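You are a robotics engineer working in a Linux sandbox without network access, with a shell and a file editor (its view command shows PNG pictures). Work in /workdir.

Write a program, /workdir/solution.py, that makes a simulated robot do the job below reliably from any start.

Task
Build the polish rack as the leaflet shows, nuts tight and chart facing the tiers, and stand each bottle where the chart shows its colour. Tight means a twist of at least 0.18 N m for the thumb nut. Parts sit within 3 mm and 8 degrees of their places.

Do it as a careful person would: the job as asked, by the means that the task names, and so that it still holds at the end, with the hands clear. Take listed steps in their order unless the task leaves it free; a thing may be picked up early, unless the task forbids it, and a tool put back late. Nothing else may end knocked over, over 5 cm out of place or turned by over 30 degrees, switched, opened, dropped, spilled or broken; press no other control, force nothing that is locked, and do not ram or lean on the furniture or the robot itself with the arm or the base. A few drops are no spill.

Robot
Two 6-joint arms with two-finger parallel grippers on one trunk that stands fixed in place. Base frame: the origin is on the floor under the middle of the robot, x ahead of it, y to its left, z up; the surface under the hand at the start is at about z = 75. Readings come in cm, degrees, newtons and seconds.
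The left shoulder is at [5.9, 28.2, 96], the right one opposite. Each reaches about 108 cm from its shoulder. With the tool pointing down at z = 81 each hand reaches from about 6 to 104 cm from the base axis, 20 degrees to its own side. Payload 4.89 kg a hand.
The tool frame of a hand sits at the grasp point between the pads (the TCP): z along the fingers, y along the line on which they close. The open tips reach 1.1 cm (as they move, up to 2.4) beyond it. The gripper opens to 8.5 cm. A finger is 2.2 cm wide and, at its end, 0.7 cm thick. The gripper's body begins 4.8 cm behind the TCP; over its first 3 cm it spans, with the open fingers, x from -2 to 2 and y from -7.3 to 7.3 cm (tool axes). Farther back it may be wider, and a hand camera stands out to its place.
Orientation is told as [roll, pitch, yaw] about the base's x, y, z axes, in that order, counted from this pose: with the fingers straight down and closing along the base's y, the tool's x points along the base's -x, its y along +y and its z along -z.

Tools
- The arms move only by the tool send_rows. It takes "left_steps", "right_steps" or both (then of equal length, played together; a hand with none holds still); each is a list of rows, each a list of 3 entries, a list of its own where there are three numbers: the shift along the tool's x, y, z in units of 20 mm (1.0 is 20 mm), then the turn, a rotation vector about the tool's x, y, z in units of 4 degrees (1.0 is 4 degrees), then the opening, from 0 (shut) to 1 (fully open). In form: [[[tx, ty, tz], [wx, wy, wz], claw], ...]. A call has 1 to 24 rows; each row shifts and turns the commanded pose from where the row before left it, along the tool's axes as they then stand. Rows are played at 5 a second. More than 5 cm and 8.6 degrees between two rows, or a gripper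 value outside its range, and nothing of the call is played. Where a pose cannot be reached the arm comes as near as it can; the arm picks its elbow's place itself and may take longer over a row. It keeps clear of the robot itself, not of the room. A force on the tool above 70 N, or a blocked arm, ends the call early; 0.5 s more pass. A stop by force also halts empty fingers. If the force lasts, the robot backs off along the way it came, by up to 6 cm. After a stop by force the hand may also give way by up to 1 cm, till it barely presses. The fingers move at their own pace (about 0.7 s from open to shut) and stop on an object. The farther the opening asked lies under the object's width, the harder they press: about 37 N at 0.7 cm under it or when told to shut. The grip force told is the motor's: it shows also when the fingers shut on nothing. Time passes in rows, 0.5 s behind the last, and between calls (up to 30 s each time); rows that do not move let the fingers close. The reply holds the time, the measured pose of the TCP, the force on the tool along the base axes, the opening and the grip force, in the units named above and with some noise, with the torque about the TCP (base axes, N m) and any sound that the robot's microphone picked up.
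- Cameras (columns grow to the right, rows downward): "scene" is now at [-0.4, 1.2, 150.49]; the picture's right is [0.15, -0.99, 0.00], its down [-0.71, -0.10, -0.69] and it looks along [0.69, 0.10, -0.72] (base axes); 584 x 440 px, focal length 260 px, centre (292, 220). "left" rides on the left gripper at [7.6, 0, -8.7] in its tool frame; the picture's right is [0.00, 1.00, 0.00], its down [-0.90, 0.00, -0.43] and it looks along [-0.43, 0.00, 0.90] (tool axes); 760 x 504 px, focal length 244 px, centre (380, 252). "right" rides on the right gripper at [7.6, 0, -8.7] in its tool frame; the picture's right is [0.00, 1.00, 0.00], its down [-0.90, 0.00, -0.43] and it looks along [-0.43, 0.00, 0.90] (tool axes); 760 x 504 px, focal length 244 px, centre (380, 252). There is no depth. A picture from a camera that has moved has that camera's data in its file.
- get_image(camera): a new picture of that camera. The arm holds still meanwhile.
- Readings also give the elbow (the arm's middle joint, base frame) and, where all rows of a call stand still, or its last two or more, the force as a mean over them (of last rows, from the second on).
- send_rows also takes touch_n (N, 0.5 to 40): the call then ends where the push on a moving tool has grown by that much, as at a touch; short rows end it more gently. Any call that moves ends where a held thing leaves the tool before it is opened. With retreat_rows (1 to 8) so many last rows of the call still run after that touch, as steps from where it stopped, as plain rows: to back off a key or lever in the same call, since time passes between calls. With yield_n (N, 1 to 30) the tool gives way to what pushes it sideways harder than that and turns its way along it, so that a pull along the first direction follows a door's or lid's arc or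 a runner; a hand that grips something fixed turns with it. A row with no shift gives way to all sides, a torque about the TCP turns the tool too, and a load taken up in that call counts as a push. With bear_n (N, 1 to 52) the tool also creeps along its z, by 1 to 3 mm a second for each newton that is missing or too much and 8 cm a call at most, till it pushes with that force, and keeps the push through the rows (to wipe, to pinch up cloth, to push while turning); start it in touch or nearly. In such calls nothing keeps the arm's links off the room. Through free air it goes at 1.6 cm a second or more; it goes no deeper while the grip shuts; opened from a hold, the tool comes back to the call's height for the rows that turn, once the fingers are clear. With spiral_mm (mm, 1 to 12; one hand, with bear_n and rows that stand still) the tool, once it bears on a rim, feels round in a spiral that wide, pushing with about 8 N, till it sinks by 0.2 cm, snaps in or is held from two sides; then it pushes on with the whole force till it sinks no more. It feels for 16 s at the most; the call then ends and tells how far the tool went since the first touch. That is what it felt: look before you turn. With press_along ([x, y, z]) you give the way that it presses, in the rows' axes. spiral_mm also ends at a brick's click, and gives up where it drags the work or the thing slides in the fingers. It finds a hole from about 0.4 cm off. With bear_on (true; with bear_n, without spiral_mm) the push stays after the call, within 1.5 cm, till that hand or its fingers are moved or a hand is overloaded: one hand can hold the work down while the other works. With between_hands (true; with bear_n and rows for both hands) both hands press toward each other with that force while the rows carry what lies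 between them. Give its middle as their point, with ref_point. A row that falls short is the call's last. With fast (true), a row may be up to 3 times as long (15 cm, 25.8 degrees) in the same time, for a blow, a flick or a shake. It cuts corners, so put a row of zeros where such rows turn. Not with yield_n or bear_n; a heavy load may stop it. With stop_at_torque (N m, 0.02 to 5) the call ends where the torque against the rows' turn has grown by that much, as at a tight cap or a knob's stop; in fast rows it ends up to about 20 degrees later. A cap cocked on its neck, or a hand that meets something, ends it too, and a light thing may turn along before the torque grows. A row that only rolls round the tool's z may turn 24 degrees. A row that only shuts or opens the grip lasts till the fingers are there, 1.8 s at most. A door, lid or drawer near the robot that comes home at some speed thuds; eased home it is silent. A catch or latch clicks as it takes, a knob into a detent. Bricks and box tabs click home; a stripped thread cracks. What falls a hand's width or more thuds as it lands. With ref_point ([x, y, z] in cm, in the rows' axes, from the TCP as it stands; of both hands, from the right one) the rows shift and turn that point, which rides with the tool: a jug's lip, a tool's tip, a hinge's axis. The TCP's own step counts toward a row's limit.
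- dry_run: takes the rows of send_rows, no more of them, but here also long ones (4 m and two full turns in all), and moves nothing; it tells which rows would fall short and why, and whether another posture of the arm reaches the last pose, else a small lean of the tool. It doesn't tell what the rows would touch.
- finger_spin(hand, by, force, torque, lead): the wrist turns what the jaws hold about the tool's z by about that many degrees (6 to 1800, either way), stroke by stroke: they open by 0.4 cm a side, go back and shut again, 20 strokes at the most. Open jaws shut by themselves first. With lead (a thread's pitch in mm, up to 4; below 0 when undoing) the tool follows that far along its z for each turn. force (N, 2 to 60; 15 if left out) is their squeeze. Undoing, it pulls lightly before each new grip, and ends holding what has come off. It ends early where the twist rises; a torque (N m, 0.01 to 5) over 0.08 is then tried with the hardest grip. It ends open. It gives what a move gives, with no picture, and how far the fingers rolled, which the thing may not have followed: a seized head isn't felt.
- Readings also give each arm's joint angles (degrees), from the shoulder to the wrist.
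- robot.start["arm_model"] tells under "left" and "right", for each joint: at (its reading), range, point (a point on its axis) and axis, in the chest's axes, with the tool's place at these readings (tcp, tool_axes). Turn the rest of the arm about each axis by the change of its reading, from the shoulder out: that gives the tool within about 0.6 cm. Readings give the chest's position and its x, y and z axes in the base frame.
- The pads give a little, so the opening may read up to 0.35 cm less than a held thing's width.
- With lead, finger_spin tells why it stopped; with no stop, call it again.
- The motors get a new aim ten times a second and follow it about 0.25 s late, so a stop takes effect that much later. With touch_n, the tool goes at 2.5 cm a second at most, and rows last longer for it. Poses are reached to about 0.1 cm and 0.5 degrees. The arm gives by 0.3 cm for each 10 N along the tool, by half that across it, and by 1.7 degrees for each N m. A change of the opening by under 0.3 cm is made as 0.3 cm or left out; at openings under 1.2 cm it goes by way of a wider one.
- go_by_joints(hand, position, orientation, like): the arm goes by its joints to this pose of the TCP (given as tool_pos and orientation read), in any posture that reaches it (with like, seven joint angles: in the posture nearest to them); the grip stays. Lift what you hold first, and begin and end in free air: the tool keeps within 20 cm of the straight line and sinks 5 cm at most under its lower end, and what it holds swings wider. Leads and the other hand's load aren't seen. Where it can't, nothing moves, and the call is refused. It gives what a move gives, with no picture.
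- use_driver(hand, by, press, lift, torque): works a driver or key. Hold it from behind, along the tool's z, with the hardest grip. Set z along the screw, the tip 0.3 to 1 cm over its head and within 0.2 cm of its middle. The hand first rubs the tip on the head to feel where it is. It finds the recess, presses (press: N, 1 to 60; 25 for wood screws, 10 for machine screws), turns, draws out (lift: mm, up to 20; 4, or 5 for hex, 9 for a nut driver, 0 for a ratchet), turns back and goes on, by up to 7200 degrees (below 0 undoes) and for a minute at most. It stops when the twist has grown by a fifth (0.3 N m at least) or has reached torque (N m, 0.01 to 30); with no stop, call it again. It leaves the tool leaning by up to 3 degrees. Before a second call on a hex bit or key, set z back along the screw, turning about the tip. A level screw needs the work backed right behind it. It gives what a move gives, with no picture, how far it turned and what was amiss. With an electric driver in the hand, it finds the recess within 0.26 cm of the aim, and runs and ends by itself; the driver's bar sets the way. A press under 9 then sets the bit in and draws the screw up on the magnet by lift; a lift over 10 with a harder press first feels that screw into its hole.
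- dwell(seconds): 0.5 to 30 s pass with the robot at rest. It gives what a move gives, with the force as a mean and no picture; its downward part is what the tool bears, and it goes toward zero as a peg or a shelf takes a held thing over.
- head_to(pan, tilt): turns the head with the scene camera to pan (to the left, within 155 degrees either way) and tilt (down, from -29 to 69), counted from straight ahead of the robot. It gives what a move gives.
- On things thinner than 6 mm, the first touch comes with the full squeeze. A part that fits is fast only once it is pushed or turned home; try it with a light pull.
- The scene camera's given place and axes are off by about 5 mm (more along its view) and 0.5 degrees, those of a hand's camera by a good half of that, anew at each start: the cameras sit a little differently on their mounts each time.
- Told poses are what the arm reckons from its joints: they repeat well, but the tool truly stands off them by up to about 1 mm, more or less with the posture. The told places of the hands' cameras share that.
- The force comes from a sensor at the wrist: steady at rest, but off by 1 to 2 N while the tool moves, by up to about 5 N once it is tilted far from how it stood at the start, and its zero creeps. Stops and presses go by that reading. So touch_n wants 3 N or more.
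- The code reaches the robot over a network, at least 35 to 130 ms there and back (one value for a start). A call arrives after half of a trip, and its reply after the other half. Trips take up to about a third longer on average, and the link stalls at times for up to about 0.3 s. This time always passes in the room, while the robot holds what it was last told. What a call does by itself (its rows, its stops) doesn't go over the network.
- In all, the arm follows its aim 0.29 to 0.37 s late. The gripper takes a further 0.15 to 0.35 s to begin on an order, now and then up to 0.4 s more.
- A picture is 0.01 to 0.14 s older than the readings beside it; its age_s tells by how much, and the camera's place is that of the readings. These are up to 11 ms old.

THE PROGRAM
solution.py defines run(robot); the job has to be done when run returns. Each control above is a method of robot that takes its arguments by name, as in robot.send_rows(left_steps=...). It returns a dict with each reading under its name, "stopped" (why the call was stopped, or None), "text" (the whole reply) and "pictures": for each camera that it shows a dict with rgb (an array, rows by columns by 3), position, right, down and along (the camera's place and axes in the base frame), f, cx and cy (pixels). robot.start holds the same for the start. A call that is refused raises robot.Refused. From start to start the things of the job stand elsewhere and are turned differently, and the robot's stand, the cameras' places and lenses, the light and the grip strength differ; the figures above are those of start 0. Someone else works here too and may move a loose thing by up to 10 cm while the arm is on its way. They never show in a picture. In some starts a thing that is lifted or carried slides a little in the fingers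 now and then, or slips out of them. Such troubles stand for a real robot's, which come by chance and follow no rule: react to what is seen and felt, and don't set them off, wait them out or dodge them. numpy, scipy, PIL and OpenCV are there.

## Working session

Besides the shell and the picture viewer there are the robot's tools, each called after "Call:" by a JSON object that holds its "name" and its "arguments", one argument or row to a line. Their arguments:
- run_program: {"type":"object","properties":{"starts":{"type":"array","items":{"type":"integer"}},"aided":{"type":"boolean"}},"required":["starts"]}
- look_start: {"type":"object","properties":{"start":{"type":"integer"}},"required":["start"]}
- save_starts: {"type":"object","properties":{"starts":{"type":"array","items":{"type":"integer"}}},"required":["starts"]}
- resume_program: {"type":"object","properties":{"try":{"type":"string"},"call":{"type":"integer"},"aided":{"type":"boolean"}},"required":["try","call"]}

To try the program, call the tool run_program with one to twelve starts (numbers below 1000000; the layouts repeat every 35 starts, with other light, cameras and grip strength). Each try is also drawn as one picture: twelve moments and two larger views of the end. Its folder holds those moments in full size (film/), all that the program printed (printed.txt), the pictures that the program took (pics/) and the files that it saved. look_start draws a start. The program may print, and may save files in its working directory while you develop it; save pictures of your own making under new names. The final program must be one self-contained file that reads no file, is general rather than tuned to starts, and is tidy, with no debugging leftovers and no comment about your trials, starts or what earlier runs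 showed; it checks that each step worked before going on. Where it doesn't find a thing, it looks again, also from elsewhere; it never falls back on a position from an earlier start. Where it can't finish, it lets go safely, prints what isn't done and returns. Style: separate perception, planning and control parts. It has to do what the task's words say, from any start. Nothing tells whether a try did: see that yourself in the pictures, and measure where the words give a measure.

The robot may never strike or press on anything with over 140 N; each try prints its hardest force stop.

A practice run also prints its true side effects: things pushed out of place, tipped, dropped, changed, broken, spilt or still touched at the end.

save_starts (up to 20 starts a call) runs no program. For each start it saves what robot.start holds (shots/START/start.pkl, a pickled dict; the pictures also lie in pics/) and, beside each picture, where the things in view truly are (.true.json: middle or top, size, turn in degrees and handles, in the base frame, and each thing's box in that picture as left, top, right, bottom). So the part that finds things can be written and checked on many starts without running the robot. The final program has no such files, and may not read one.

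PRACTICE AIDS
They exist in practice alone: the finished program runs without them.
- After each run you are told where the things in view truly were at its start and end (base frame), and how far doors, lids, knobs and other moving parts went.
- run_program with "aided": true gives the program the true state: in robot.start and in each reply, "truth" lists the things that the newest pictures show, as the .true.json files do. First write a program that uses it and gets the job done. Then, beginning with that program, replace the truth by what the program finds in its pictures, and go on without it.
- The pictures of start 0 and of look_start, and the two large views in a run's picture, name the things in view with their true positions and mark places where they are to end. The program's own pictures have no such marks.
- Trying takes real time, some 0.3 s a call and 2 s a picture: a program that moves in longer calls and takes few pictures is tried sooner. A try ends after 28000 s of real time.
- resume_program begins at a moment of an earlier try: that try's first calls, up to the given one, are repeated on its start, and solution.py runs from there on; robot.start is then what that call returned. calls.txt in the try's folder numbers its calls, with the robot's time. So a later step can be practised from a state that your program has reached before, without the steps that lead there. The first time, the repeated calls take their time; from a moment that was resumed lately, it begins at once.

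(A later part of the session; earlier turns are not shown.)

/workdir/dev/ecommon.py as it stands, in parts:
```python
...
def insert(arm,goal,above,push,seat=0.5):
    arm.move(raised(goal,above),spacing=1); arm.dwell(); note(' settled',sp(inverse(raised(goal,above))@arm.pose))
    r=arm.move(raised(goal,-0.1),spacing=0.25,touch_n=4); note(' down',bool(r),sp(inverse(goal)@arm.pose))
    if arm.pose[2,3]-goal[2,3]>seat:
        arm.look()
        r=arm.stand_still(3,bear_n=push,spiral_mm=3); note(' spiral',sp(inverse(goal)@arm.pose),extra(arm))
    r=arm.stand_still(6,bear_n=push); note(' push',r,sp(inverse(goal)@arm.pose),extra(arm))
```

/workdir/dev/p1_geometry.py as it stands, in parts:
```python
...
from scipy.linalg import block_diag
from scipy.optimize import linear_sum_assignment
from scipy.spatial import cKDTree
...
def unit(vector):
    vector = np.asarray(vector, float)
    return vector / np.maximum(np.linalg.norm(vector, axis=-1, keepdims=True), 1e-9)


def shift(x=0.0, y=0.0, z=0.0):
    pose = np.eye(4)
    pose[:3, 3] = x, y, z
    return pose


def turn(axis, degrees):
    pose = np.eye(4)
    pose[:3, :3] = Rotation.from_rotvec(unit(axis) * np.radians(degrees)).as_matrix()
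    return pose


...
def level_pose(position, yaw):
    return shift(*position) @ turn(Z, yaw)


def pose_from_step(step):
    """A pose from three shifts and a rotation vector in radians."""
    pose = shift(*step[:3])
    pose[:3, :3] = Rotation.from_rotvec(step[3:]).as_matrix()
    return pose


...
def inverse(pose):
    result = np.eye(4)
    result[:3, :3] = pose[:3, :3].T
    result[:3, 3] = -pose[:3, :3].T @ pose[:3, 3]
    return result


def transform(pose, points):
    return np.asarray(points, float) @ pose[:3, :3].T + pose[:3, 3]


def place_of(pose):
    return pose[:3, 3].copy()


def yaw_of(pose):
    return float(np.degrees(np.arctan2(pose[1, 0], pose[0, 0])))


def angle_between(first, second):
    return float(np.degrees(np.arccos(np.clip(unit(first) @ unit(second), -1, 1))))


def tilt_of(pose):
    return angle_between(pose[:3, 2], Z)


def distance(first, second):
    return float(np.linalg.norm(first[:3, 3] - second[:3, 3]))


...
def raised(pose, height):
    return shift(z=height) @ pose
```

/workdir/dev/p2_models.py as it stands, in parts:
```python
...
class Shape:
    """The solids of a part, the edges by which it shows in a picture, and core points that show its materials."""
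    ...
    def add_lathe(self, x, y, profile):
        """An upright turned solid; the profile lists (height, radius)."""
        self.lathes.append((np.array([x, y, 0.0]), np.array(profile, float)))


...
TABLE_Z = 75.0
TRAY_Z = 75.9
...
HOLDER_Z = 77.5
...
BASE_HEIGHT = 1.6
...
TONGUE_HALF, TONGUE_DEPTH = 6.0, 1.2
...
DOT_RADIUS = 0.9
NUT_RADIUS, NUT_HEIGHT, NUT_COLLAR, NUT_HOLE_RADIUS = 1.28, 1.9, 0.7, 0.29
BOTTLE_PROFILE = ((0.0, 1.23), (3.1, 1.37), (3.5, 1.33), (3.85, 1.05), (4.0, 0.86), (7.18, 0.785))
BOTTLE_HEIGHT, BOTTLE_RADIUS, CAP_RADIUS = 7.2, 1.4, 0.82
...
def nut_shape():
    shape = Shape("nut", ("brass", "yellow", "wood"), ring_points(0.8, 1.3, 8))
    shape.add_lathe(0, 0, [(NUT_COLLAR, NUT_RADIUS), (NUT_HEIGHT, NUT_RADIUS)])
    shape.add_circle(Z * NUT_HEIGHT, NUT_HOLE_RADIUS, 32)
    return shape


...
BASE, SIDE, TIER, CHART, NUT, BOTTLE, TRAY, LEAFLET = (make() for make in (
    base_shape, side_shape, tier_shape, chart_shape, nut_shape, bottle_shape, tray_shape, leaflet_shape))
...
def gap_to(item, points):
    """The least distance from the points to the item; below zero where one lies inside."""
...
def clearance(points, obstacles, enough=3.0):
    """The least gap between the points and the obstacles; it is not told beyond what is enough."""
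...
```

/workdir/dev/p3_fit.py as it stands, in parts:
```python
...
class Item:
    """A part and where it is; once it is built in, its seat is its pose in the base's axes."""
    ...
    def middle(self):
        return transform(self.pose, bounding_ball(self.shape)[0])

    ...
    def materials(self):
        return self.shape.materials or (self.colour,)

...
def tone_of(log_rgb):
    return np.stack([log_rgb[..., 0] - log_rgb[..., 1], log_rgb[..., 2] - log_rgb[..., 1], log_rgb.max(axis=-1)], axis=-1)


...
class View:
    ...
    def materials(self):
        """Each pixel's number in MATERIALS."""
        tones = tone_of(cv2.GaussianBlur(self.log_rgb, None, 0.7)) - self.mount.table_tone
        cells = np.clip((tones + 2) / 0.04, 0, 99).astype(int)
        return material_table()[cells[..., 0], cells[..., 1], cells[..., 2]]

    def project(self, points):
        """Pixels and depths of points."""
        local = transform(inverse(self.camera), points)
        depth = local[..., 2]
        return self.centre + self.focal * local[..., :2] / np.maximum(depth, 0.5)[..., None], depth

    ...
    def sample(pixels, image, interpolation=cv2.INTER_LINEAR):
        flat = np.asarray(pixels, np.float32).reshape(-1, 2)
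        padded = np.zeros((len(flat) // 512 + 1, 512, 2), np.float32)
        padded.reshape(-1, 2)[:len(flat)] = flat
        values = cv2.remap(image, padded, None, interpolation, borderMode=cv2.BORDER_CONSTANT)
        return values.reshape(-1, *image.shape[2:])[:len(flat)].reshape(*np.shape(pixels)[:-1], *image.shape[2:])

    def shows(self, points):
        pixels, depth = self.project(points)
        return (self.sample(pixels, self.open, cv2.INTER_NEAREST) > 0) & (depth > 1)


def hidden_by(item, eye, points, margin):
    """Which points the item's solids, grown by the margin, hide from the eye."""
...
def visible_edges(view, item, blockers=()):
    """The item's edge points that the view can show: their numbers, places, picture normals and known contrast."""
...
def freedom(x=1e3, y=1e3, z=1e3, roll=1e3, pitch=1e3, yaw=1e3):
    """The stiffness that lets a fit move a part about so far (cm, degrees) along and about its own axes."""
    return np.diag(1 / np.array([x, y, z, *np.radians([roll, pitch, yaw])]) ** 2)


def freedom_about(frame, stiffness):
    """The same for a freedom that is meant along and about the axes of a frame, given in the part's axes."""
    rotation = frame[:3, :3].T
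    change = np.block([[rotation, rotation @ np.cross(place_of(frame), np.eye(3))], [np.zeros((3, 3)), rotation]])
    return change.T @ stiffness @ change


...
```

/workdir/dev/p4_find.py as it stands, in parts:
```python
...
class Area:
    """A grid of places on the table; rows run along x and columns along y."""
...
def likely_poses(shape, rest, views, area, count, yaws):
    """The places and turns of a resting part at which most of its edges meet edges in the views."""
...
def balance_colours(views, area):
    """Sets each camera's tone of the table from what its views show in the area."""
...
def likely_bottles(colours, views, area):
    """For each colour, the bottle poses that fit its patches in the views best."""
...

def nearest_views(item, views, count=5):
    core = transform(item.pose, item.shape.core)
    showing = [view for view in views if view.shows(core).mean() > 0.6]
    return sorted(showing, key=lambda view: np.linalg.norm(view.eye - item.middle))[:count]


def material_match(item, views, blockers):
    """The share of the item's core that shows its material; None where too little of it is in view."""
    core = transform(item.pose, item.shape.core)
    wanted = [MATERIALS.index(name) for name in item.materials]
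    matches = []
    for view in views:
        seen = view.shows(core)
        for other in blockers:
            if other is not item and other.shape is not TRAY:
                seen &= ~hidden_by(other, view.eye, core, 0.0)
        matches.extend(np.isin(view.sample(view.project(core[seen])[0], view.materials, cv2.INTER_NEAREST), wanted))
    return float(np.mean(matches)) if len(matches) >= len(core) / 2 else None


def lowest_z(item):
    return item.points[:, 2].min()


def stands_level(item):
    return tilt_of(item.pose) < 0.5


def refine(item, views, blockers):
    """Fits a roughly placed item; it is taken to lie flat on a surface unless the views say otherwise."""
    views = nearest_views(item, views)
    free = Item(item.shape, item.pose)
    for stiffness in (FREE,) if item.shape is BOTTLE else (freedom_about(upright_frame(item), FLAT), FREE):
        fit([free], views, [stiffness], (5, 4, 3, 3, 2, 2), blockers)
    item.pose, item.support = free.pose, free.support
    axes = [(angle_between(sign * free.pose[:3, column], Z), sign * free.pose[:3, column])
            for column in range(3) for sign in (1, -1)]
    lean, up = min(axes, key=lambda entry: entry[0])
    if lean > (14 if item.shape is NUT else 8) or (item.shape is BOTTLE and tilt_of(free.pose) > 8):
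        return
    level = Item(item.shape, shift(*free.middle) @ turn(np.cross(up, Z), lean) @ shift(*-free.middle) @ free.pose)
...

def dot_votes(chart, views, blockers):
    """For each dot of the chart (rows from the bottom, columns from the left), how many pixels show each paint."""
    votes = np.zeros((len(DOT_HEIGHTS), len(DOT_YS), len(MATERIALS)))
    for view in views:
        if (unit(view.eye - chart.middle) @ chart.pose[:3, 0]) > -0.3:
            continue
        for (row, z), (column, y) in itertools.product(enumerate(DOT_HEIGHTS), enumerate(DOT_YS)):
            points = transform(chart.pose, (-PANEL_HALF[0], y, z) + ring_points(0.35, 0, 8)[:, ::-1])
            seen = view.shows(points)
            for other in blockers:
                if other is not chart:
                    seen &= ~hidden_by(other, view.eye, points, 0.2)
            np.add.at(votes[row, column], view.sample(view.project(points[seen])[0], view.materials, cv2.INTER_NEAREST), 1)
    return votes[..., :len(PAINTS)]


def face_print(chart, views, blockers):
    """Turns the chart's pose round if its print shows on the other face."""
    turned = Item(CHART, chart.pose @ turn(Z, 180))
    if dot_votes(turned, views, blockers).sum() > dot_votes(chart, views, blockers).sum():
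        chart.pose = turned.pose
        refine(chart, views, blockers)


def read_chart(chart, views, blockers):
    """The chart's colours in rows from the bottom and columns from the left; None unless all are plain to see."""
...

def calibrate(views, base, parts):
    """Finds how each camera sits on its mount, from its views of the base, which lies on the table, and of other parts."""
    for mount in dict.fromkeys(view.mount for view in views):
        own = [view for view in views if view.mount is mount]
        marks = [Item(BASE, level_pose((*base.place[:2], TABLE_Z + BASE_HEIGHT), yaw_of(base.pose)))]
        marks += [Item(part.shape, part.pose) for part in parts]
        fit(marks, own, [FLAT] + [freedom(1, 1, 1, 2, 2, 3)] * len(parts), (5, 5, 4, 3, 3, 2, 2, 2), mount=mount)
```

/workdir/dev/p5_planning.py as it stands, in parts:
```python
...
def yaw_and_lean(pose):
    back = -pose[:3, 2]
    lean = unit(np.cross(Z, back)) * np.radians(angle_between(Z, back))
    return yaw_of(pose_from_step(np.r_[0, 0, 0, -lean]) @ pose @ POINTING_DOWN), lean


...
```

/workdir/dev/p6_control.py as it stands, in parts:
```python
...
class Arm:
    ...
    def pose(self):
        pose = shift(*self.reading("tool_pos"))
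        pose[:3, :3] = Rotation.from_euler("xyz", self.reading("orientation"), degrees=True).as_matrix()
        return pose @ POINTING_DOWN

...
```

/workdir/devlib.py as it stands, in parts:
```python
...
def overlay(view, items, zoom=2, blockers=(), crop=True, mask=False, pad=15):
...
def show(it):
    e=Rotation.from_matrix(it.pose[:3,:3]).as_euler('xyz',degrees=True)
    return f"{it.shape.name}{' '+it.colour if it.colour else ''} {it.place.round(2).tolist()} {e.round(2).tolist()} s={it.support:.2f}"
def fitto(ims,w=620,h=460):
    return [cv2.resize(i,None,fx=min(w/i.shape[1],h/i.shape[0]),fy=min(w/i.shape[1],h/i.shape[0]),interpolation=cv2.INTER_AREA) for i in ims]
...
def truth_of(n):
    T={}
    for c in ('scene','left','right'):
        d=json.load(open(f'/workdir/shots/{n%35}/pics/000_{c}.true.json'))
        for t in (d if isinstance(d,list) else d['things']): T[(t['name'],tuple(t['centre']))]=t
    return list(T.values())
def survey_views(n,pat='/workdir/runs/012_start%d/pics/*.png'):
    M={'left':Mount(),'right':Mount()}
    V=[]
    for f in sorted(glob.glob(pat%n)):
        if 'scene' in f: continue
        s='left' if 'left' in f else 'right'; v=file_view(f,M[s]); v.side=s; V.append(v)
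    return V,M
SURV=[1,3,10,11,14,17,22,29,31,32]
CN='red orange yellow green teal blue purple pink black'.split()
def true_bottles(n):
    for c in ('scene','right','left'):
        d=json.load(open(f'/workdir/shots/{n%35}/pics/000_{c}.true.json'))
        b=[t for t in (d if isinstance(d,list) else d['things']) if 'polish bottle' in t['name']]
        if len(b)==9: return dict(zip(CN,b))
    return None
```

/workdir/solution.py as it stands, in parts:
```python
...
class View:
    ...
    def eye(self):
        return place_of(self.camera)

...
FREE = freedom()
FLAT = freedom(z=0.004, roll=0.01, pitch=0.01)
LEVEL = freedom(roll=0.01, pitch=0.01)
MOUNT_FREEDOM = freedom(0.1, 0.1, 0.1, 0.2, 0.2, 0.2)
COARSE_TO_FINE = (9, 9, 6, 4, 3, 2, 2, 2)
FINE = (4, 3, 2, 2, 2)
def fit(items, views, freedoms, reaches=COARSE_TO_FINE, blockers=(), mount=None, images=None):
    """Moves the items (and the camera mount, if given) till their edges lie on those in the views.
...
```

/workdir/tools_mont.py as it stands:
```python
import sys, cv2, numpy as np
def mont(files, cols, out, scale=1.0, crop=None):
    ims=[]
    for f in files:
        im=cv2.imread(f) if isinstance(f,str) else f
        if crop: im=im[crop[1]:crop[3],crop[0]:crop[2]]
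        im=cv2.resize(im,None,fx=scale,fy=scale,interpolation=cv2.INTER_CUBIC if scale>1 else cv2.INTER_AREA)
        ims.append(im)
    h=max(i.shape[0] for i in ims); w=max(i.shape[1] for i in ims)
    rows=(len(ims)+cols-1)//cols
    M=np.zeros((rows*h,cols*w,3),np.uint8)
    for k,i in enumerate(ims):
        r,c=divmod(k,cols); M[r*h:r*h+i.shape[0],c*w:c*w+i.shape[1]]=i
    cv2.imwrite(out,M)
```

View /workdir/tmp/m.png

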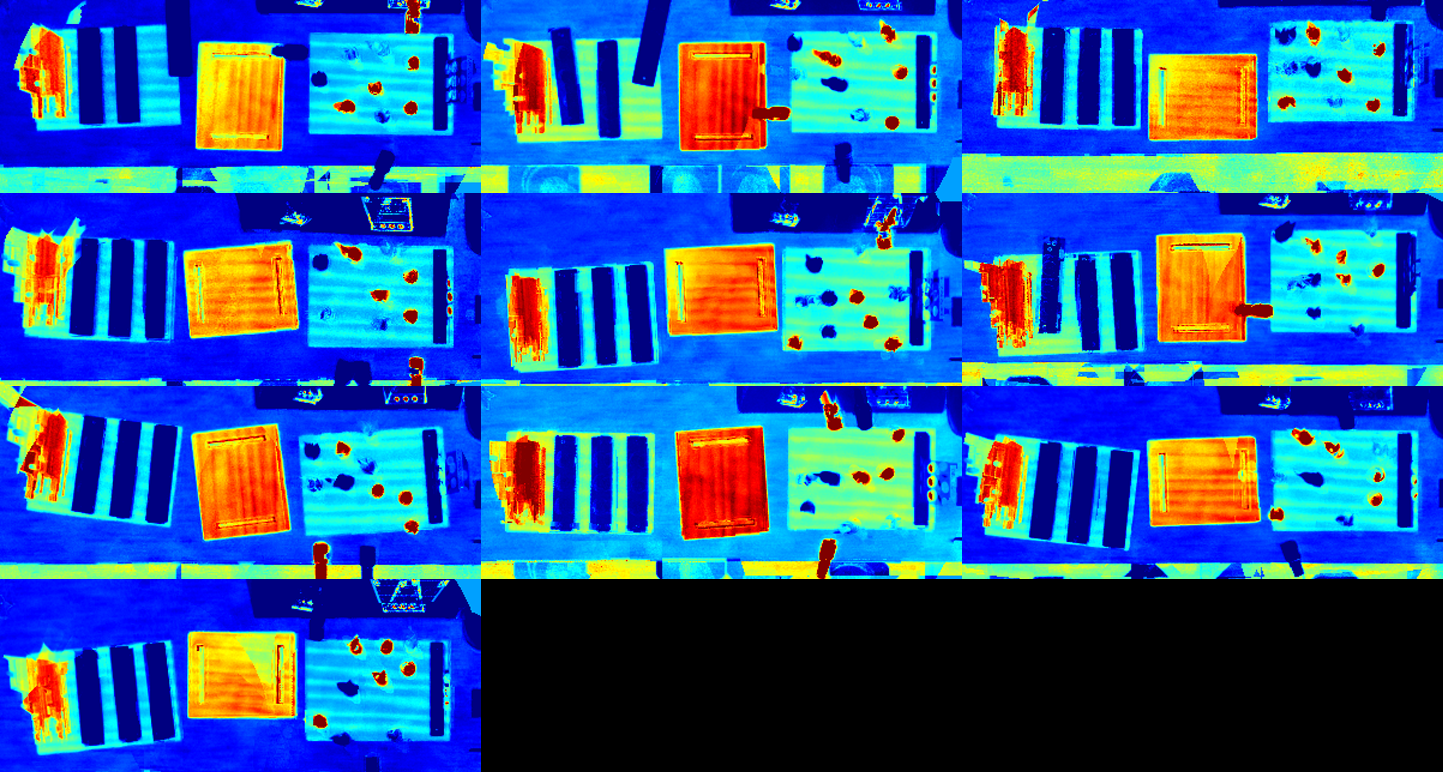

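```bash
cd /workdir && cat > tmp/t8.py <<'EOF'
exec(open('/workdir/devlib.py').read())
n=17
V,M=survey_views(n); balance_colours(V,Area((62,6),14,45))
b=Item(BASE,level_pose((59.9,-4.2,76.6),91))
for v in V:
    c=Item(BASE,b.pose); fit([c],[v],[FLAT]); print(v.file[-13:],v.eye.round(0),round(yaw_and_lean(v.tool)[0]),(c.place-b.place).round(2),round(c.support,2))
mont(fitto([overlay(v,[b]) for v in V if v.side=='left']),3,'tmp/m.png',0.8)
EOF
python3 -W ignore tmp/t8.py; cat runs/012_start17/printed.txt | head
```

```text
/000_left.png [ 56.   7. 111.] 0 [ 0.39  0.69 -0.  ] 0.96
000_right.png [ 47. -39. 112.] 0 [0.43 0.27 0.  ] 0.63
/002_left.png [ 52.  50. 116.] -2 [ 0.65  0.8  -0.  ] 0.97
004_right.png [ 52. -40. 116.] 2 [0.14 0.17 0.  ] 0.67
/007_left.png [ 58.  24. 116.] -1 [ 0.44  0.65 -0.  ] 0.99
009_right.png [ 58. -14. 116.] 1 [ 0.07 -0.01  0.  ] 0.77
012_right.png [ 60. -18. 110.] -90 [0. 0. 0.] 0.0
016_right.png [ 60. -46. 111.] 90 [0.01 0.49 0.  ] 0.93
/018_left.png [ 60.  10. 110.] 90 [0. 0. 0.] 0.0
/022_left.png [ 60.   8. 110.] -90 [ 0.42 -0.45 -0.  ] 0.99
/024_left.png [ 60.  52. 112.] -90 [0.64 1.03 0.  ] 0.89
027_right.png [ 60. -14. 110.] 90 [-0.02  0.33  0.  ] 0.58
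```

View /workdir/tmp/m.png

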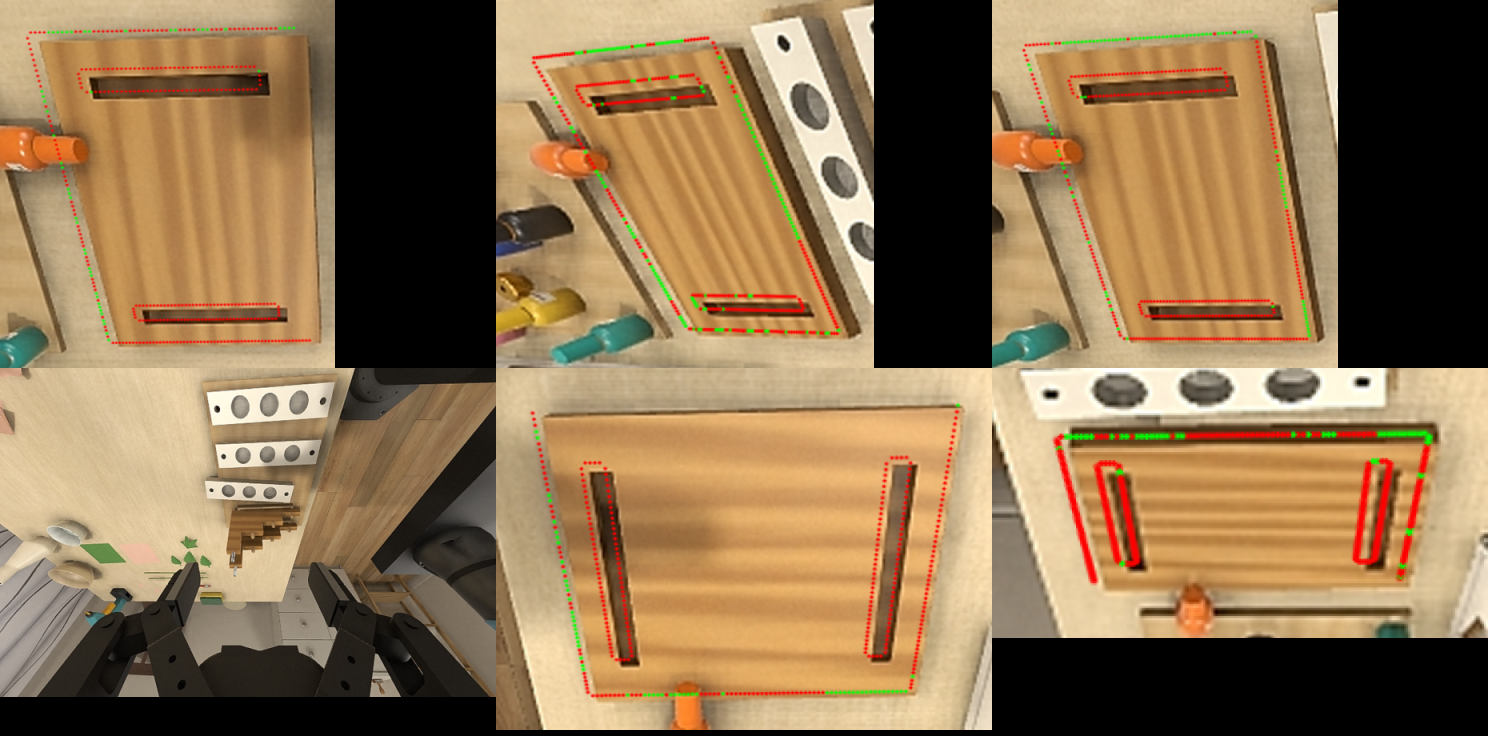

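```bash
cd /workdir && cat > tmp/t8.py <<'EOF'
exec(open('/workdir/devlib.py').read())
rng=np.random.default_rng(0)
res={}
for n in SURV:
    V,M=survey_views(n); t=[t for t in truth_of(n) if 'base' in t['name']][0]
    true=level_pose((*t['centre'][:2],76.6),t['yaw']+90)
    for side,m in M.items():
        own=[v for v in V if v.side==side]; st=[v.stated for v in own]
        for k in range(3):
            e=pose_from_step(rng.normal(size=6)*[.15,.15,.15,.004,.004,.004]*(k>0))
            for v,s in zip(own,st): v.stated=s@e
            off=shift(*rng.normal(size=2)*0.5,0)
            for R in [(5,5,4,3,3,2,2,2),(12,12,9,9,6,4,3,2,2),(16,14,12,12,9,9,6,4,3,2,2)]:
                m.error=np.eye(4); b=Item(BASE,off@true); fit([b],own,[FLAT],R,mount=m)
                res.setdefault(R,[]).append((distance(b.pose,true),b.support))
for R,v in res.items():
    v=np.array(v); print(R,(v[:,0]>0.3).sum(),np.sort(v[:,0])[::-1][:12].round(2),np.median(v[:,0]),np.sort(v[:,1])[:8].round(2))
EOF
time python3 -W ignore tmp/t8.py
```

```text
(5, 5, 4, 3, 3, 2, 2, 2) 20 [2.75 1.95 1.48 1.3  1.13 1.08 0.9  0.89 0.87 0.83 0.79 0.71] 0.14741720411402714 [0.39 0.46 0.47 0.5  0.55 0.62 0.62 0.64]
(12, 12, 9, 9, 6, 4, 3, 2, 2) 5 [2.92 0.81 0.7  0.63 0.35 0.24 0.23 0.2  0.19 0.19 0.19 0.18] 0.08791402653177358 [0.7  0.8  0.81 0.82 0.92 0.96 0.96 0.96]
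(16, 14, 12, 12, 9, 9, 6, 4, 3, 2, 2) 2 [2.95 0.6  0.24 0.24 0.23 0.2  0.19 0.19 0.19 0.18 0.18 0.17] 0.08610226392128251 [0.7  0.89 0.96 0.96 0.96 0.96 0.96 0.96]
real	0m28.388s
user	0m28.322s
sys	0m0.211s
```

```bash
cd /workdir && cat dev/e6.py; grep -v "^\s*$" runs/009_start0/log.txt | cut -c1-420 | head -30; grep -h "shut\|down\|push" runs/007_start0/log.txt | cut -c1-330 | head -12
```

```text
def run(robot):
    link=Link(robot); L=Arm(link,'left'); R=Arm(link,'right')
    R.mount.error=pose_from_step(np.array([-0.09,-0.09,-0.18,0,-.0019,.0012]))
    R.asked_opening=0
    base=Item(BASE,level_pose((62.83,10.47,76.6),-1))
    ch=Item(CHART,base.pose@shift(6.9,0,13.05))
    top=ch.pose@shift(0,-8.3,2.1)@turn(Z,90)
    nut=Item(NUT,R.pose@POINTING_DOWN@shift(z=-3.2))
    def see():
        v=R.look(); fit([nut],[v],[LEVEL],blockers=[ch]); note('nut',sp(inverse(top)@nut.pose)[:3],round(nut.support,2),'hand',sp(inverse(top)@R.pose@POINTING_DOWN))
    see()
    R.follow([R.aim@turn(Z,-22),R.aim@turn(Z,-44)],bear_n=4); note(extra(R))
    R.follow([R.aim@turn(Z,a) for a in (22,44,66,88)],bear_n=4); note(extra(R))
    R.set_opening(3.4); see()
    for k in range(12):
        t=link.readings['time']
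        p=nut.place+[0,0,3.05]; y=yaw_of(top)
        mid=tool_pose(p,y); path=line_between(R.aim,mid@turn(Z,44))
        R.follow(path); path=[]; 
        for n in range(6):
            R.follow([mid@turn(Z,a) for a in (22,0,-22,-44)]); R.set_opening(2.0); a=extra(R)
            r=R.follow([mid@turn(Z,a)@shift(z=0.005*(a+44)/22) for a in (-22,0,22,44)],stop_at_torque=0.1); mid=mid@shift(z=0.02)
            if n in (0,5) or r: note(a,'|',extra(R))
            R.set_opening(3.4)
            if r: break
        note('dt',link.readings['time']-t); see()
        if r or k==2: break
    R.follow(line_between(R.aim,tool_pose(nut.place+[0,0,3.05],y)@turn(Z,-20)))
    t=link.readings['time']; g=R.pose; r=link.call('finger_spin',hand='right',by=60,lead=0.8,torque=0.25); note(r['time']-t,sp(inverse(g)@R.pose),extra(R)); see()
[1 262s] nut [-0.16, -0.05, 0.03] 0.93 hand [-0.17, 0.0, 3.23, -0.0, -0.6, -0.1]
[2 264s] z=94.98 F=[ 1.6 -0.3  2.3] M=[ 0.11  0.11 -0.03] w=2.65 []
[3 265s] z=94.18 F=[ 0.9 -0.3  2.4] M=[-0.01  0.15  0.02] w=2.65 []
[5 267s] nut [0.31, -0.46, -1.11] 0.27 hand [-0.15, 0.0, 2.32, 0.19, -0.63, -44.0]
[9 273s] z=93.64 F=[-1.1 -1.   0.1] M=[ 0.05  0.22 -0.02] w=2.72 [] | z=93.64 F=[ 0.6 -1.4 -0.1] M=[-0.04  0.14  0.01] w=2.67 []
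[29 305s] z=93.65 F=[-1.2 -0.9  2.9] M=[0.01 0.24 0.  ] w=2.65 [] | z=93.63 F=[-0.1 -1.5  1.8] M=[-0.15  0.07  0.02] w=2.6 []
[30 306s] dt 39.19999999999999
[31 306s] nut [0.06, -0.08, -0.87] 0.8 hand [0.35, -0.43, 1.81, -0.19, 0.08, -44.0]
[35 312s] z=93.92 F=[ 0.6 -0.5 -0.7] M=[ 0.04  0.12 -0.02] w=2.6 [] | z=93.90 F=[-0.1 -0.5  0. ] M=[0.02 0.08 0.01] w=2.6 []
[55 343s] z=93.87 F=[ 0.4 -0.4  0. ] M=[ 0.03  0.03 -0.01] w=2.67 [] | z=93.82 F=[ 0.3 -0.2  2.3] M=[0.   0.09 0.  ] w=2.67 []
[56 345s] dt 38.700000000000045
[57 345s] nut [0.07, -0.1, -1.0] 0.77 hand [0.05, -0.04, 1.99, 0.1, -0.04, -44.0]
[61 350s] z=93.81 F=[ 0.2 -0.7  0.3] M=[ 0.06  0.05 -0.01] w=2.67 [] | z=93.79 F=[-0.2 -0.8 -0.1] M=[0.1 0.1 0. ] w=2.67 []
[81 380s] z=93.71 F=[ 0.4 -1.   0.1] M=[ 0.15  0.08 -0.01] w=2.67 [] | z=93.69 F=[ 0.5 -0.2 -0.4] M=[0.01 0.07 0.02] w=2.67 []
[82 382s] dt 37.599999999999966
[83 382s] nut [0.01, -0.05, -1.03] 0.71 hand [0.08, -0.07, 1.94, -0.23, -0.02, -43.8]
[85 392s] 7.100000000000023 [-0.02, 0.05, 0.02, 0.1, 0.1, 59.9] z=93.79 F=[ 0.7  0.  -0.2] M=[-0.03  0.08 -0.01] w=4.07 ['fingers rolled: 60.0', 'strokes: 1']
[86 392s] nut [-0.01, -0.05, -1.02] 0.75 hand [0.01, -0.04, 2.04, -0.13, -0.06, -40.0]
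[14 27s] shut z=84.92 F=[-0.2  0.1  0.3] M=[0.04 0.   0.02] w=1.2 []
[23 39s]  down stopped in row 7 (left hand): the force on the tool changed by as much as was asked; the commanded pose now lies on the row's line, as far along as the tool got 0.0 z=84.10 F=[0.2 0.7 0.7] M=[-0.05  0.13 -0.01] w=1.2 ["stopped in row 7 (left hand): the force on the tool changed by as much as was asked; the command
[24 42s]  push None [-0.04, -0.0, 0.01, -0.02, 0.01, -0.29] z=84.09 F=[-3.8  2.8 19.1] M=[0.08 0.26 0.01] w=1.2 []
[34 57s] shut z=85.09 F=[-0.4 -0.2  0.5] M=[-0.01 -0.05  0.  ] w=1.2 []
[43 68s]  down stopped in row 4 (left hand): the force on the tool changed by as much as was asked; the commanded pose now lies on the row's line, as far along as the tool got 1.07 z=85.28 F=[-0.3  0.2  0. ] M=[ 0.01 -0.01  0.02] w=1.2 ["stopped in row 4 (left hand): the force on the tool changed by as much as was asked; the com
[45 74s]  push None [-0.1, -0.01, -0.07, -0.01, -0.01, 0.09] z=84.28 F=[-4.5  2.  18.7] M=[-0.05  0.14  0.  ] w=1.2 []
[55 86s] shut z=78.52 F=[0.5 0.4 0.5] M=[-0.06  0.06  0.02] w=4.2 []
[64 100s]  down stopped in row 8 (left hand): the force on the tool changed by as much as was asked; the commanded pose now lies on the row's line, as far along as the tool got 0.15 z=80.84 F=[ 0.4 -0.2  0.7] M=[0.07 0.04 0.01] w=4.2 ["stopped in row 8 (left hand): the force on the tool changed by as much as was asked; the comma
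[65 102s]  push None [-0.01, 0.08, -0.13, 0.12, 0.06, 0.08] z=80.82 F=[-3.4  2.1 19.2] M=[0.05 0.27 0.04] w=4.2 []
[73 115s] shut z=78.55 F=[0.1 0.8 1. ] M=[-0.14 -0.02  0.01] w=4.2 []
[82 128s]  down None 0.08 z=84.04 F=[0.7 0.8 3. ] M=[-0.08  0.17 -0.09] w=4.2 []
[83 130s]  push None [-0.01, 0.03, -0.07, 0.06, 0.1, -0.26] z=84.03 F=[-3.1  2.4 18.9] M=[-0.07  0.25  0.05] w=4.2 []
```

```bash
cd /workdir && python3 - <<'EOF'
s=open('dev/p4_find.py').read()
a=s.index('def nearest_views('); b=s.index('def dot_votes(')
s=s[:a]+'''def nearest_views(item, views, count=5):
    core = transform(item.pose, item.shape.core)
    showing = [view for view in views if view.shows(core).mean() > 0.4]
    return sorted(showing, key=lambda view: np.linalg.norm(view.eye - item.middle))[:count]


def material_match(item, views, blockers):
    """The share of the item's core that shows its material; None where too little of it is in view."""
    core = transform(item.pose, item.shape.core)
    wanted = [MATERIALS.index(name) for name in item.materials]
    matches = []
    for view in views:
        seen = view.shows(core)
        for other in blockers:
            if other is not item and other.shape not in (TRAY, LEAFLET):
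                seen &= ~hidden_by(other, view.eye, core, 0.1)
        matches.extend(np.isin(view.sample(view.project(core[seen])[0], view.materials, cv2.INTER_NEAREST), wanted))
    return float(np.mean(matches)) if len(matches) >= len(core) / 2 else None


def lowest_z(item):
    return item.points[:, 2].min()


def upright_frame(item):
    """The frame, in the item's axes, that has the directions of the base frame."""
    return inverse(item.pose) @ shift(*item.middle)


def resting_heights(item, known):
    """The heights of the surfaces on which the item could be resting."""
    heights = [TABLE_Z, TRAY_Z] + [HOLDER_Z - TONGUE_DEPTH] * (item.shape is SIDE)
    return heights + [other.place[2] for other in known if other.shape is BASE and gap_to(other, item.points) < 0.8]


def refine(item, views, blockers):
    """Fits a roughly placed item; it is taken to lie flat on a surface unless the views say otherwise."""
    views, blockers = nearest_views(item, views), [other for other in blockers if other is not item]
    free = Item(item.shape, item.pose)
    if item.shape is not BOTTLE:
        fit([free], views, [freedom_about(upright_frame(item), LEVEL)], (8, 6, 4, 3), blockers)
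    fit([free], views, [FREE], (6, 4, 3, 3, 2, 2), blockers)
    item.pose, item.support = free.pose, free.support
    axes = [Z] if item.shape is BOTTLE else [X, Y, Z, -X, -Y, -Z]
    up = max((free.pose[:3, :3] @ axis for axis in axes), key=lambda direction: direction[2])
    lean = angle_between(up, Z)
    if lean > (20 if item.shape is NUT else 10):
        return
    level = Item(item.shape, shift(*free.middle) @ turn(np.cross(up, Z), lean) @ shift(*-free.middle) @ free.pose)
    rises = [z - lowest_z(level) for z in resting_heights(level, blockers) if abs(z - lowest_z(level)) < 0.75]
    trials = [Item(item.shape, raised(level.pose, rise)) for rise in rises] or [level]
    for trial in trials:
        fit([trial], views, [freedom_about(upright_frame(trial), FLAT if rises else LEVEL)], FINE, blockers)
    best = max(trials, key=lambda trial: trial.support)
    if best.support > free.support - 0.1:
        item.pose, item.support = best.pose, best.support


def overlaps(item, others):
    solid = [other for other in others if other is not item and other.shape is not LEAFLET]
    return clearance(transform(item.pose, item.shape.core), solid) < 0


def credit(item, views, known):
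    """How sure it is, from 0 to 1, that the item is where it has been fitted."""
    if lowest_z(item) < TABLE_Z - 0.7 or overlaps(item, known):
        return 0.0
    if lowest_z(item) > TRAY_Z + 1.2 and clearance(item.points, [other for other in known if other is not item]) > 0.8:
        return 0.0
    return item.support * (material_match(item, nearest_views(item, views), known) or 0.0)


def sighting(item, view, known):
    """How well, from 0 to 1, one view shows the item just where it is thought to be; None if it is out of view."""
    match = material_match(item, [view], known)
    if match is None or len(visible_edges(view, item, known)[0]) < 20:
        return None
    trial = Item(item.shape, item.pose)
    fit([trial], [view], [freedom(0.1, 0.1, 0.1, 1, 1, 1)], FINE, [other for other in known if other is not item])
    return trial.support * match * (np.linalg.norm(trial.middle - item.middle) < 0.5)


HALF_TURN, FULL_TURN = np.arange(0, 180, 3), np.arange(0, 360, 4)
RESTS = {
    BASE: [(shift(z=TABLE_Z + BASE_HEIGHT), HALF_TURN)],
    SIDE: [(shift(z=HOLDER_Z), FULL_TURN)],
    TIER: [(shift(z=z), HALF_TURN) for z in (TRAY_Z, TABLE_Z)],
    CHART: [(shift(z=z), HALF_TURN) for z in (TRAY_Z, TABLE_Z)],
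    NUT: [(shift(z=z), [0]) for z in (TRAY_Z, TABLE_Z)],
}
LEAST_CREDIT = 0.25


def find_parts(shape, rests, count, views, area, known):
    """Up to so many parts of a shape in the area, other than the known ones."""
    guesses = [guess for rest, yaws in rests for guess in likely_poses(shape, rest, views, area, count + 5, yaws)]
    guesses = [(score, Item(shape, pose)) for score, pose in sorted(guesses, key=lambda guess: -guess[0])]
    guesses = [(score, item) for score, item in guesses if score > 0 and not overlaps(item, known)][:2 * count + 3]
    for _, item in guesses:
        refine(item, views, known)
        if shape is CHART:
            face_print(item, views, known)
    found = []
    for _ in range(count):
        rated = [(score, credit(item, views, [*known, *found]), item) for score, item in guesses if item not in found]
        rated = [(np.sqrt(score) * sureness, item) for score, sureness, item in rated if sureness >= LEAST_CREDIT]
        if rated:
            found.append(max(rated, key=lambda entry: entry[0])[1])
    return found


def find_bottles(colours, views, area, known):
    """The bottles of these colours that stand, lean or lie in the area."""
    rivals = [[Item(BOTTLE, pose, colour) for _, pose in poses]
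              for colour, poses in zip(colours, likely_bottles(colours, views, area))]
    found = []
    for candidates in filter(None, rivals):
        others = [*known, *(rival[0] for rival in rivals if rival and rival is not candidates)]
        candidates += [Item(BOTTLE, candidates[0].pose @ END_OVER_END, candidates[0].colour)]
        for item in candidates:
            refine(item, views, others)
        credits = [credit(item, views, others) for item in candidates]
        candidates.insert(0, candidates[int(np.argmax(credits))])
        if max(credits) >= LEAST_CREDIT:
            found.append(candidates[0])
    return found


END_OVER_END = shift(z=BOTTLE_HEIGHT - 1) @ turn(X, 180)


def find_tray(load, views):
    """The tray, warmer in tone than the table, under those of the items that stand at its height; else None."""
    marks = [item.middle for item in load if abs(lowest_z(item) - TRAY_Z) < 0.3]
    if not marks:
        return None
    area = Area(np.mean(marks, axis=0), 26, 30)
    points = area.points(TRAY_Z)
    tones = np.array([tone_of(view.sample(view.project(points)[0], view.log_rgb)) - view.mount.table_tone for view in views])
    hidden = [~view.shows(points) | (np.linalg.norm(points - view.eye, axis=-1) > 55) for view in views]
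    warmth = np.ma.median(np.ma.array(tones[..., 0] - tones[..., 1], mask=hidden), axis=0).filled(0).astype(np.float32)
    rim = np.array([row for row in TRAY.edges])
    best = (0.04, None)
    for yaw in HALF_TURN:
        inner, outer = (np.round(transform(turn(Z, yaw), rim[:, 0] + gap * unit(rim[:, 2]))[:, :2] / area.step).astype(int)
                        for gap in (0.4, -0.4))
        for_centres = np.stack(np.meshgrid(np.arange(-28, 29), np.arange(-44, 45), indexing="ij"), axis=-1)
        cells = for_centres.reshape(-1, 1, 2) + np.array(warmth.shape) // 2
        steps = np.clip(warmth[tuple((cells + inner).T)] - warmth[tuple((cells + outer).T)], -0.05, 0.12).mean(axis=0)
        row, column = cells[steps.argmax(), 0]
        best = max(best, (steps.max(), level_pose(points[row, column], yaw)), key=lambda entry: entry[0])
    return None if best[1] is None else Item(TRAY, best[1])


'''+s[b:]
a=s.index('def calibrate(')
s=s[:a]+'''def calibrate(mount, views, base, parts):
    """Finds how a camera sits on its mount, from its views of the base, which lies on the table, and of other parts."""
    views = [view for view in views if view.mount is mount]
    flat = level_pose((*base.place[:2], TABLE_Z + BASE_HEIGHT), yaw_of(base.pose))
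    sightings = []
    for view in nearest_views(base, views, len(views)):
        seen = Item(BASE, flat)
        fit([seen], [view], [FLAT], (12, *COARSE_TO_FINE))
        if seen.support > 0.7:
            sightings.append((view, view.project(transform(seen.pose, BASE.core))[0]))

    def base_pose(steps):
        return flat @ level_pose((steps[6], steps[7], 0), steps[8])

    def misses(steps):
        mount.error = pose_from_step(steps[:6])
        core = transform(base_pose(steps), BASE.core)
        return np.concatenate([np.sqrt(MOUNT_FREEDOM) @ steps[:6] / 4, steps[6:] / 4,
                               *((view.project(core)[0] - pixels).ravel() for view, pixels in sightings)])

    steps = least_squares(misses, np.zeros(9), loss="soft_l1").x
    mount.error = pose_from_step(steps[:6])
    marks = [Item(BASE, base_pose(steps)), *(Item(part.shape, part.pose) for part in parts)]
    fit(marks, views, [FLAT] + [freedom(1, 1, 1, 2, 2, 3)] * len(parts), (5, *FINE), mount=mount)


def fit_held(item, view, known):
    """Fits a part that lies between the pads; it may have slid along them or swung about their closing line."""
    pads = inverse(item.pose) @ view.tool @ shift(z=1.2)
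    others = [other for other in known if other is not item]
    firm = Item(item.shape, item.pose)
    fit([firm], [view], [freedom_about(pads, freedom(0.1, 0.05, 0.01, 0.1, 0.1, 0.2))], blockers=others)
    trials = [Item(item.shape, item.pose)]
    if firm.support < 0.7:
        trials = [Item(item.shape, raised(item.pose @ pads @ turn(Y, swing) @ inverse(pads), -sag))
                  for sag, swing in itertools.product((0, 0.6, 1.2), (0, -7, 7, -15, 15))]
    for trial in trials:
        fit([trial], [view], [freedom_about(pads, freedom(0.4, 0.05, 0.4, 0.1, 4, 0.2))], blockers=others)
    loose = max(trials, key=lambda trial: trial.support)
    best = loose if loose.support > firm.support + 0.06 else firm
    item.pose, item.support = best.pose, best.support


@functools.cache
def rack_shape(parts):
    """One shape for the parts, each given with its place in the base's axes."""
    rack = Shape("rack", ("wood", "brass", "white"))
    rack.core = np.concatenate([shape.core + place for shape, place in parts])
    for shape, place in parts:
        edges = shape.edges.copy()
        edges[:, 0] += place
        rack.edges = np.concatenate([rack.edges, edges])
        rack.boxes += [(low + place, high + place) for low, high in shape.boxes]
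        rack.lathes += [(centre + np.multiply(place, (1, 1, 0)), profile + (place[2], 0)) for centre, profile in shape.lathes]
    return rack


class Scene:
    """What is known of the things on the table."""

    PART_COUNTS = {TIER: 3, CHART: 1, SIDE: 2, NUT: 2}

    def __init__(self):
        self.items = []

    def of_shape(self, shape):
        return [item for item in self.items if item.shape is shape]

    def loose(self, shape, colour=""):
        return [item for item in self.of_shape(shape) if item.seat is None and item.colour == colour]

    def without(self, *left_out):
        return [item for item in self.items if item not in left_out]

    @property
    def base(self):
        return self.of_shape(BASE)[0]

    @property
    def built(self):
        return [item for item in self.items if item.seat is not None]

    @property
    def frame(self):
        """The built parts that make up the rack's outline."""
        return [item for item in self.built if item.shape not in (NUT, BOTTLE)]

    @property
    def lacking_colours(self):
        return [colour for colour in PAINTS if colour not in [item.colour for item in self.items]]

    def lacking(self, shape):
        return len(self.lacking_colours) if shape is BOTTLE else self.PART_COUNTS[shape] - len(self.of_shape(shape))

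    def find_lacking(self, views, area, shapes=(TIER, CHART, SIDE, BOTTLE, NUT)):
        """Looks in the area for what is not known yet; returns whether nothing of these shapes lacks any more."""
        for shape in filter(self.lacking, shapes):
            if shape is BOTTLE:
                self.items += find_bottles(self.lacking_colours, views, area, self.items)
            else:
                self.items += find_parts(shape, RESTS[shape], self.lacking(shape), views, area, self.items)
        return not any(map(self.lacking, shapes))

    def rack(self):
        return Item(rack_shape(tuple((item.shape, tuple(place_of(item.seat))) for item in self.frame)), self.base.pose)

    def put_rack(self, pose):
        for item in self.built:
            item.pose = pose @ item.seat

    def track_rack(self, views):
        """Fits the rack near where it was; returns whether it is there."""
        rack = self.rack()
        fit([rack], views, [freedom(z=0.1, roll=0.02, pitch=0.02)], blockers=self.without(*self.frame))
        if rack.support > 0.5:
            self.put_rack(rack.pose)
        return rack.support > 0.5

    def find_rack(self, views, area):
        """Looks for the rack anywhere in the area; returns whether it is found."""
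        shape, yaws = self.rack().shape, HALF_TURN - 90 + yaw_of(self.base.pose)
        rests = [(shift(z=TABLE_Z + BASE_HEIGHT), yaws if len(self.frame) == 1 else FULL_TURN)]
        for rack in find_parts(shape, rests, 1, views, area, []):
            self.put_rack(rack.pose)
            return True
        return False


'''
open('dev/p4_find.py','w').write(s)
s=open('dev/p1_geometry.py').read()
s=s.replace("import linear_sum_assignment","import least_squares, linear_sum_assignment")
open('dev/p1_geometry.py','w').write(s)
EOF
cat > tmp/t6.py <<'EOF'
exec(open('/workdir/devlib.py').read())
names={BASE:'slotted rack base',TIER:'bottle tier',SIDE:'stepped side',CHART:'colour chart'}
for n in [int(a) for a in sys.argv[1:]] or SURV:
    t0=time.time(); tt=[]
    def lap(): tt.append(round(time.time()-t0-sum(tt)))
    V,M=survey_views(n); T=truth_of(n); balance_colours(V,Area((62,6),14,45))
    S=Scene(); S.items=find_parts(BASE,RESTS[BASE],1,V,Area((62,5),22,25),[]); lap()
    A=Area(S.base.place,26,54)
    for m in M.values(): calibrate(m,V,S.base,[])
    refine(S.base,V,[]); lap()
    S.find_lacking(V,A,(TIER,CHART)); lap()
    for m in M.values(): calibrate(m,V,S.base,S.items[1:])
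    for i in S.items: refine(i,V,S.items)
    lap()
    S.find_lacking(V,A); TB=true_bottles(n); lap(); K=S.items
    tr=[find_tray([i for i in K if i.shape in sh],V) for sh in ((TIER,),(BOTTLE,CHART,NUT))]; lap()
    print(n,tt,len(K),S.lacking_colours,[f'{i} {credit(i,V,K):.2f}' for i in K if credit(i,V,K)<0.6])
    o=[]
    for i in K:
        if i.shape is BOTTLE: t=TB[i.colour]
        elif i.shape is NUT:
            if abs(i.place[2]-75.9)>.01: o.append(f'nut z{i.place[2]:.2f}')
            continue
        else: t=min([t for t in T if t['name']==names[i.shape]],key=lambda t:np.linalg.norm(i.middle-t['centre']))
        e=np.linalg.norm(i.middle-t['centre']); dt=tilt_of(i.pose)-t['tilt']
        if e>0.2 or abs(dt)>2: o.append(f"{i} e={e:.2f} {tilt_of(i.pose):.0f}/{t['tilt']}")
    ch=[i for i in K if i.shape is CHART][0]
    print('   ',o,read_chart(ch,V,K)==[CN[:3],CN[3:6],CN[6:]],[t and (transform(inverse(ch.pose),t.place)[:2].round(1).tolist(),round(yaw_of(t.pose)-yaw_of(ch.pose))%180) for t in tr],flush=True)
EOF
export OMP_NUM_THREADS=1; (python3 tmp/t6.py 1 3 10 11 14 > tmp/a.txt 2>&1 & python3 tmp/t6.py 17 22 29 31 32 > tmp/b.txt 2>&1; wait); cat tmp/a.txt tmp/b.txt
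```

```text
1 [2, 1, 10, 1, 17, 5] 18 [] ['nut 0.55']
    ['side e=0.20 0/0', 'yellow bottle e=0.23 57/55', 'blue bottle e=0.24 93/92', 'nut z75.97', 'nut z75.97'] True [([-69.2, 1.3], 93), ([-12.1, -0.0], 90)]
3 [2, 1, 10, 2, 18, 5] 17 ['orange'] []
    ['purple bottle e=0.07 94/92', 'nut z75.96', 'nut z76.01'] True [([-69.3, -1.6], 90), ([-12.2, -0.0], 90)]
10 [2, 1, 10, 1, 16, 5] 18 [] ['nut 0.55']
    ['nut z75.94', 'nut z75.95'] True [([-69.1, -1.2], 87), ([-12.1, 0.0], 90)]
11 [2, 1, 10, 2, 16, 5] 18 [] ['orange bottle 0.51', 'blue bottle 0.60']
    ['nut z75.95'] True [([-70.3, 1.4], 87), ([-12.3, 0.1], 90)]
14 [2, 1, 10, 2, 15, 5] 18 [] ['yellow bottle 0.58']
    ['chart e=0.21 0/0', 'yellow bottle e=0.21 47/46', 'green bottle e=0.20 0/0', 'nut z75.91'] True [([-68.8, -3.4], 93), ([-12.3, 0.0], 90)]
17 [2, 1, 10, 2, 17, 5] 18 [] ['nut 0.54']
    ['nut z75.93', 'nut z75.95'] True [([-68.8, -4.8], 93), ([-12.2, 0.1], 90)]
22 [2, 1, 10, 2, 16, 6] 18 [] ['nut 0.55']
    ['side e=0.20 0/0', 'nut z75.94', 'nut z75.95'] True [([-73.3, 7.2], 80), ([-12.2, -0.2], 89)]
29 [2, 0, 11, 2, 16, 5] 18 [] ['nut 0.54']
    ['nut z75.95', 'nut z75.94'] True [([-70.2, -0.8], 90), ([-12.3, 0.1], 90)]
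31 [2, 1, 11, 1, 18, 5] 18 [] ['nut 0.53']
    ['nut z76.03', 'nut z76.02'] True [([-76.1, -1.7], 84), ([-12.2, -0.0], 90)]
32 [2, 1, 10, 2, 16, 5] 17 ['black'] []
    ['nut z75.87'] True [([-69.2, -1.7], 96), ([-12.2, -0.1], 90)]
```

```bash
cd /workdir && python3 - <<'EOF'
s=open('dev/p2_models.py').read()
s=s.replace('''    shape.add_lathe(0, 0, [(NUT_COLLAR, NUT_RADIUS), (NUT_HEIGHT, NUT_RADIUS)])
''','''    shape.add_lathe(0, 0, [(0, COLLAR_RADIUS), (COLLAR_HEIGHT, COLLAR_RADIUS)])
    shape.add_lathe(0, 0, [(COLLAR_HEIGHT, NUT_RADIUS), (NUT_HEIGHT, NUT_RADIUS)])
''')
s=s.replace("NUT_RADIUS, NUT_HEIGHT, NUT_COLLAR, NUT_HOLE_RADIUS = 1.28, 1.9, 0.7, 0.29","NUT_RADIUS, NUT_HEIGHT, NUT_HOLE_RADIUS = 1.28, 1.9, 0.29\nCOLLAR_RADIUS, COLLAR_HEIGHT = 0.75, 0.7\nTHREAD_PITCH = 0.08")
open('dev/p2_models.py','w').write(s)
EOF
cat > tmp/t7.py <<'EOF'
exec(open('/workdir/devlib.py').read())
ims=[]
for n,c in ((3,'orange'),(32,'black')):
    V,M=survey_views(n); T=truth_of(n); balance_colours(V,Area((62,6),14,45))
    S=Scene(); S.items=find_parts(BASE,RESTS[BASE],1,V,Area((62,5),22,25),[])
    for m in M.values(): calibrate(m,V,S.base,[])
    A=Area(S.base.place,26,54); TB=true_bottles(n)
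    print(TB[c])
    for s,p in next(likely_bottles([c],V,A)):
        it=Item(BOTTLE,p,c); a=it.middle.round(1); refine(it,V,[]); print(round(s,2),a,'->',it.middle.round(1),show(it),material_match(it,nearest_views(it,V),[]),lowest_z(it))
    P=np.array(TB[c]['centre'])
    pal=np.array([(0,0,255),(0,140,255),(0,255,255),(0,160,0),(160,160,0),(255,0,0),(160,0,130),(200,130,255),(0,0,0),(255,255,255),(170,200,210),(60,110,160),(0,120,130),(128,128,128)],np.uint8)
    for v in sorted([v for v in V if v.shows(P[None])[0]],key=lambda v:np.linalg.norm(v.eye-P))[:6]:
        u=v.project(P)[0].astype(int); sl=np.s_[max(u[1]-40,0):u[1]+40,max(u[0]-40,0):u[0]+40]
        ims.append(np.vstack([v.rgb[sl][...,::-1].astype(np.uint8),pal[v.materials[sl]]]))
mont(ims,6,'tmp/m.png',2.5)
EOF
python3 tmp/t7.py
```

```text
{'name': 'gel polish bottle', 'centre': [50.1, -9.1, 77.2], 'size': [2.8, 2.8, 7.2], 'yaw': -12.0, 'tilt': 76, 'foot_top_z': [74.4, 79.9], 'box': [314, 229, 339, 240]}
0.51 [50.4 -9.1 77.5] -> [50.2 -9.2 77.2] bottle orange [50.05, -12.7, 76.42] [-77.65, 0.75, -2.11] s=0.83 0.75 75.21876817748269
0.49 [50.3 -8.5 76.1] -> [50.1 -8.6 76.2] bottle orange [49.96, -11.71, 74.4] [-60.08, 1.57, -2.23] s=0.61 0.8 73.33882417984896
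{'name': 'gel polish bottle', 'centre': [49.3, -27.3, 76.3], 'size': [2.8, 2.8, 7.2], 'yaw': -90.0, 'tilt': 92, 'foot_top_z': [74.3, 78.2], 'box': [366, 243, 376, 263]}
0.54 [ 48.8 -27.5  75.1] -> [ 49.  -27.6  75.4] bottle black [52.59, -27.75, 75.08] [-58.71, -79.14, 57.02] s=0.67 0.825 73.8731969630991
0.53 [ 48.8 -27.5  75.4] -> [ 49.1 -27.6  75.5] bottle black [52.62, -27.76, 75.08] [60.28, -77.19, -63.39] s=0.66 0.825 73.87685438082633
0.42 [ 45.1 -29.4  90.5] -> [ 45.1 -29.4  90.6] bottle black [44.58, -28.81, 87.12] [9.82, 8.1, -0.69] s=0.15 0.7894736842105263 86.85402321677881
0.36 [ 47.8 -53.3  90.9] -> [ 47.8 -53.4  90.6] bottle black [45.6, -53.34, 87.81] [2.41, 37.82, 1.35] s=0.10 0.9230769230769231 87.05427879515705
```

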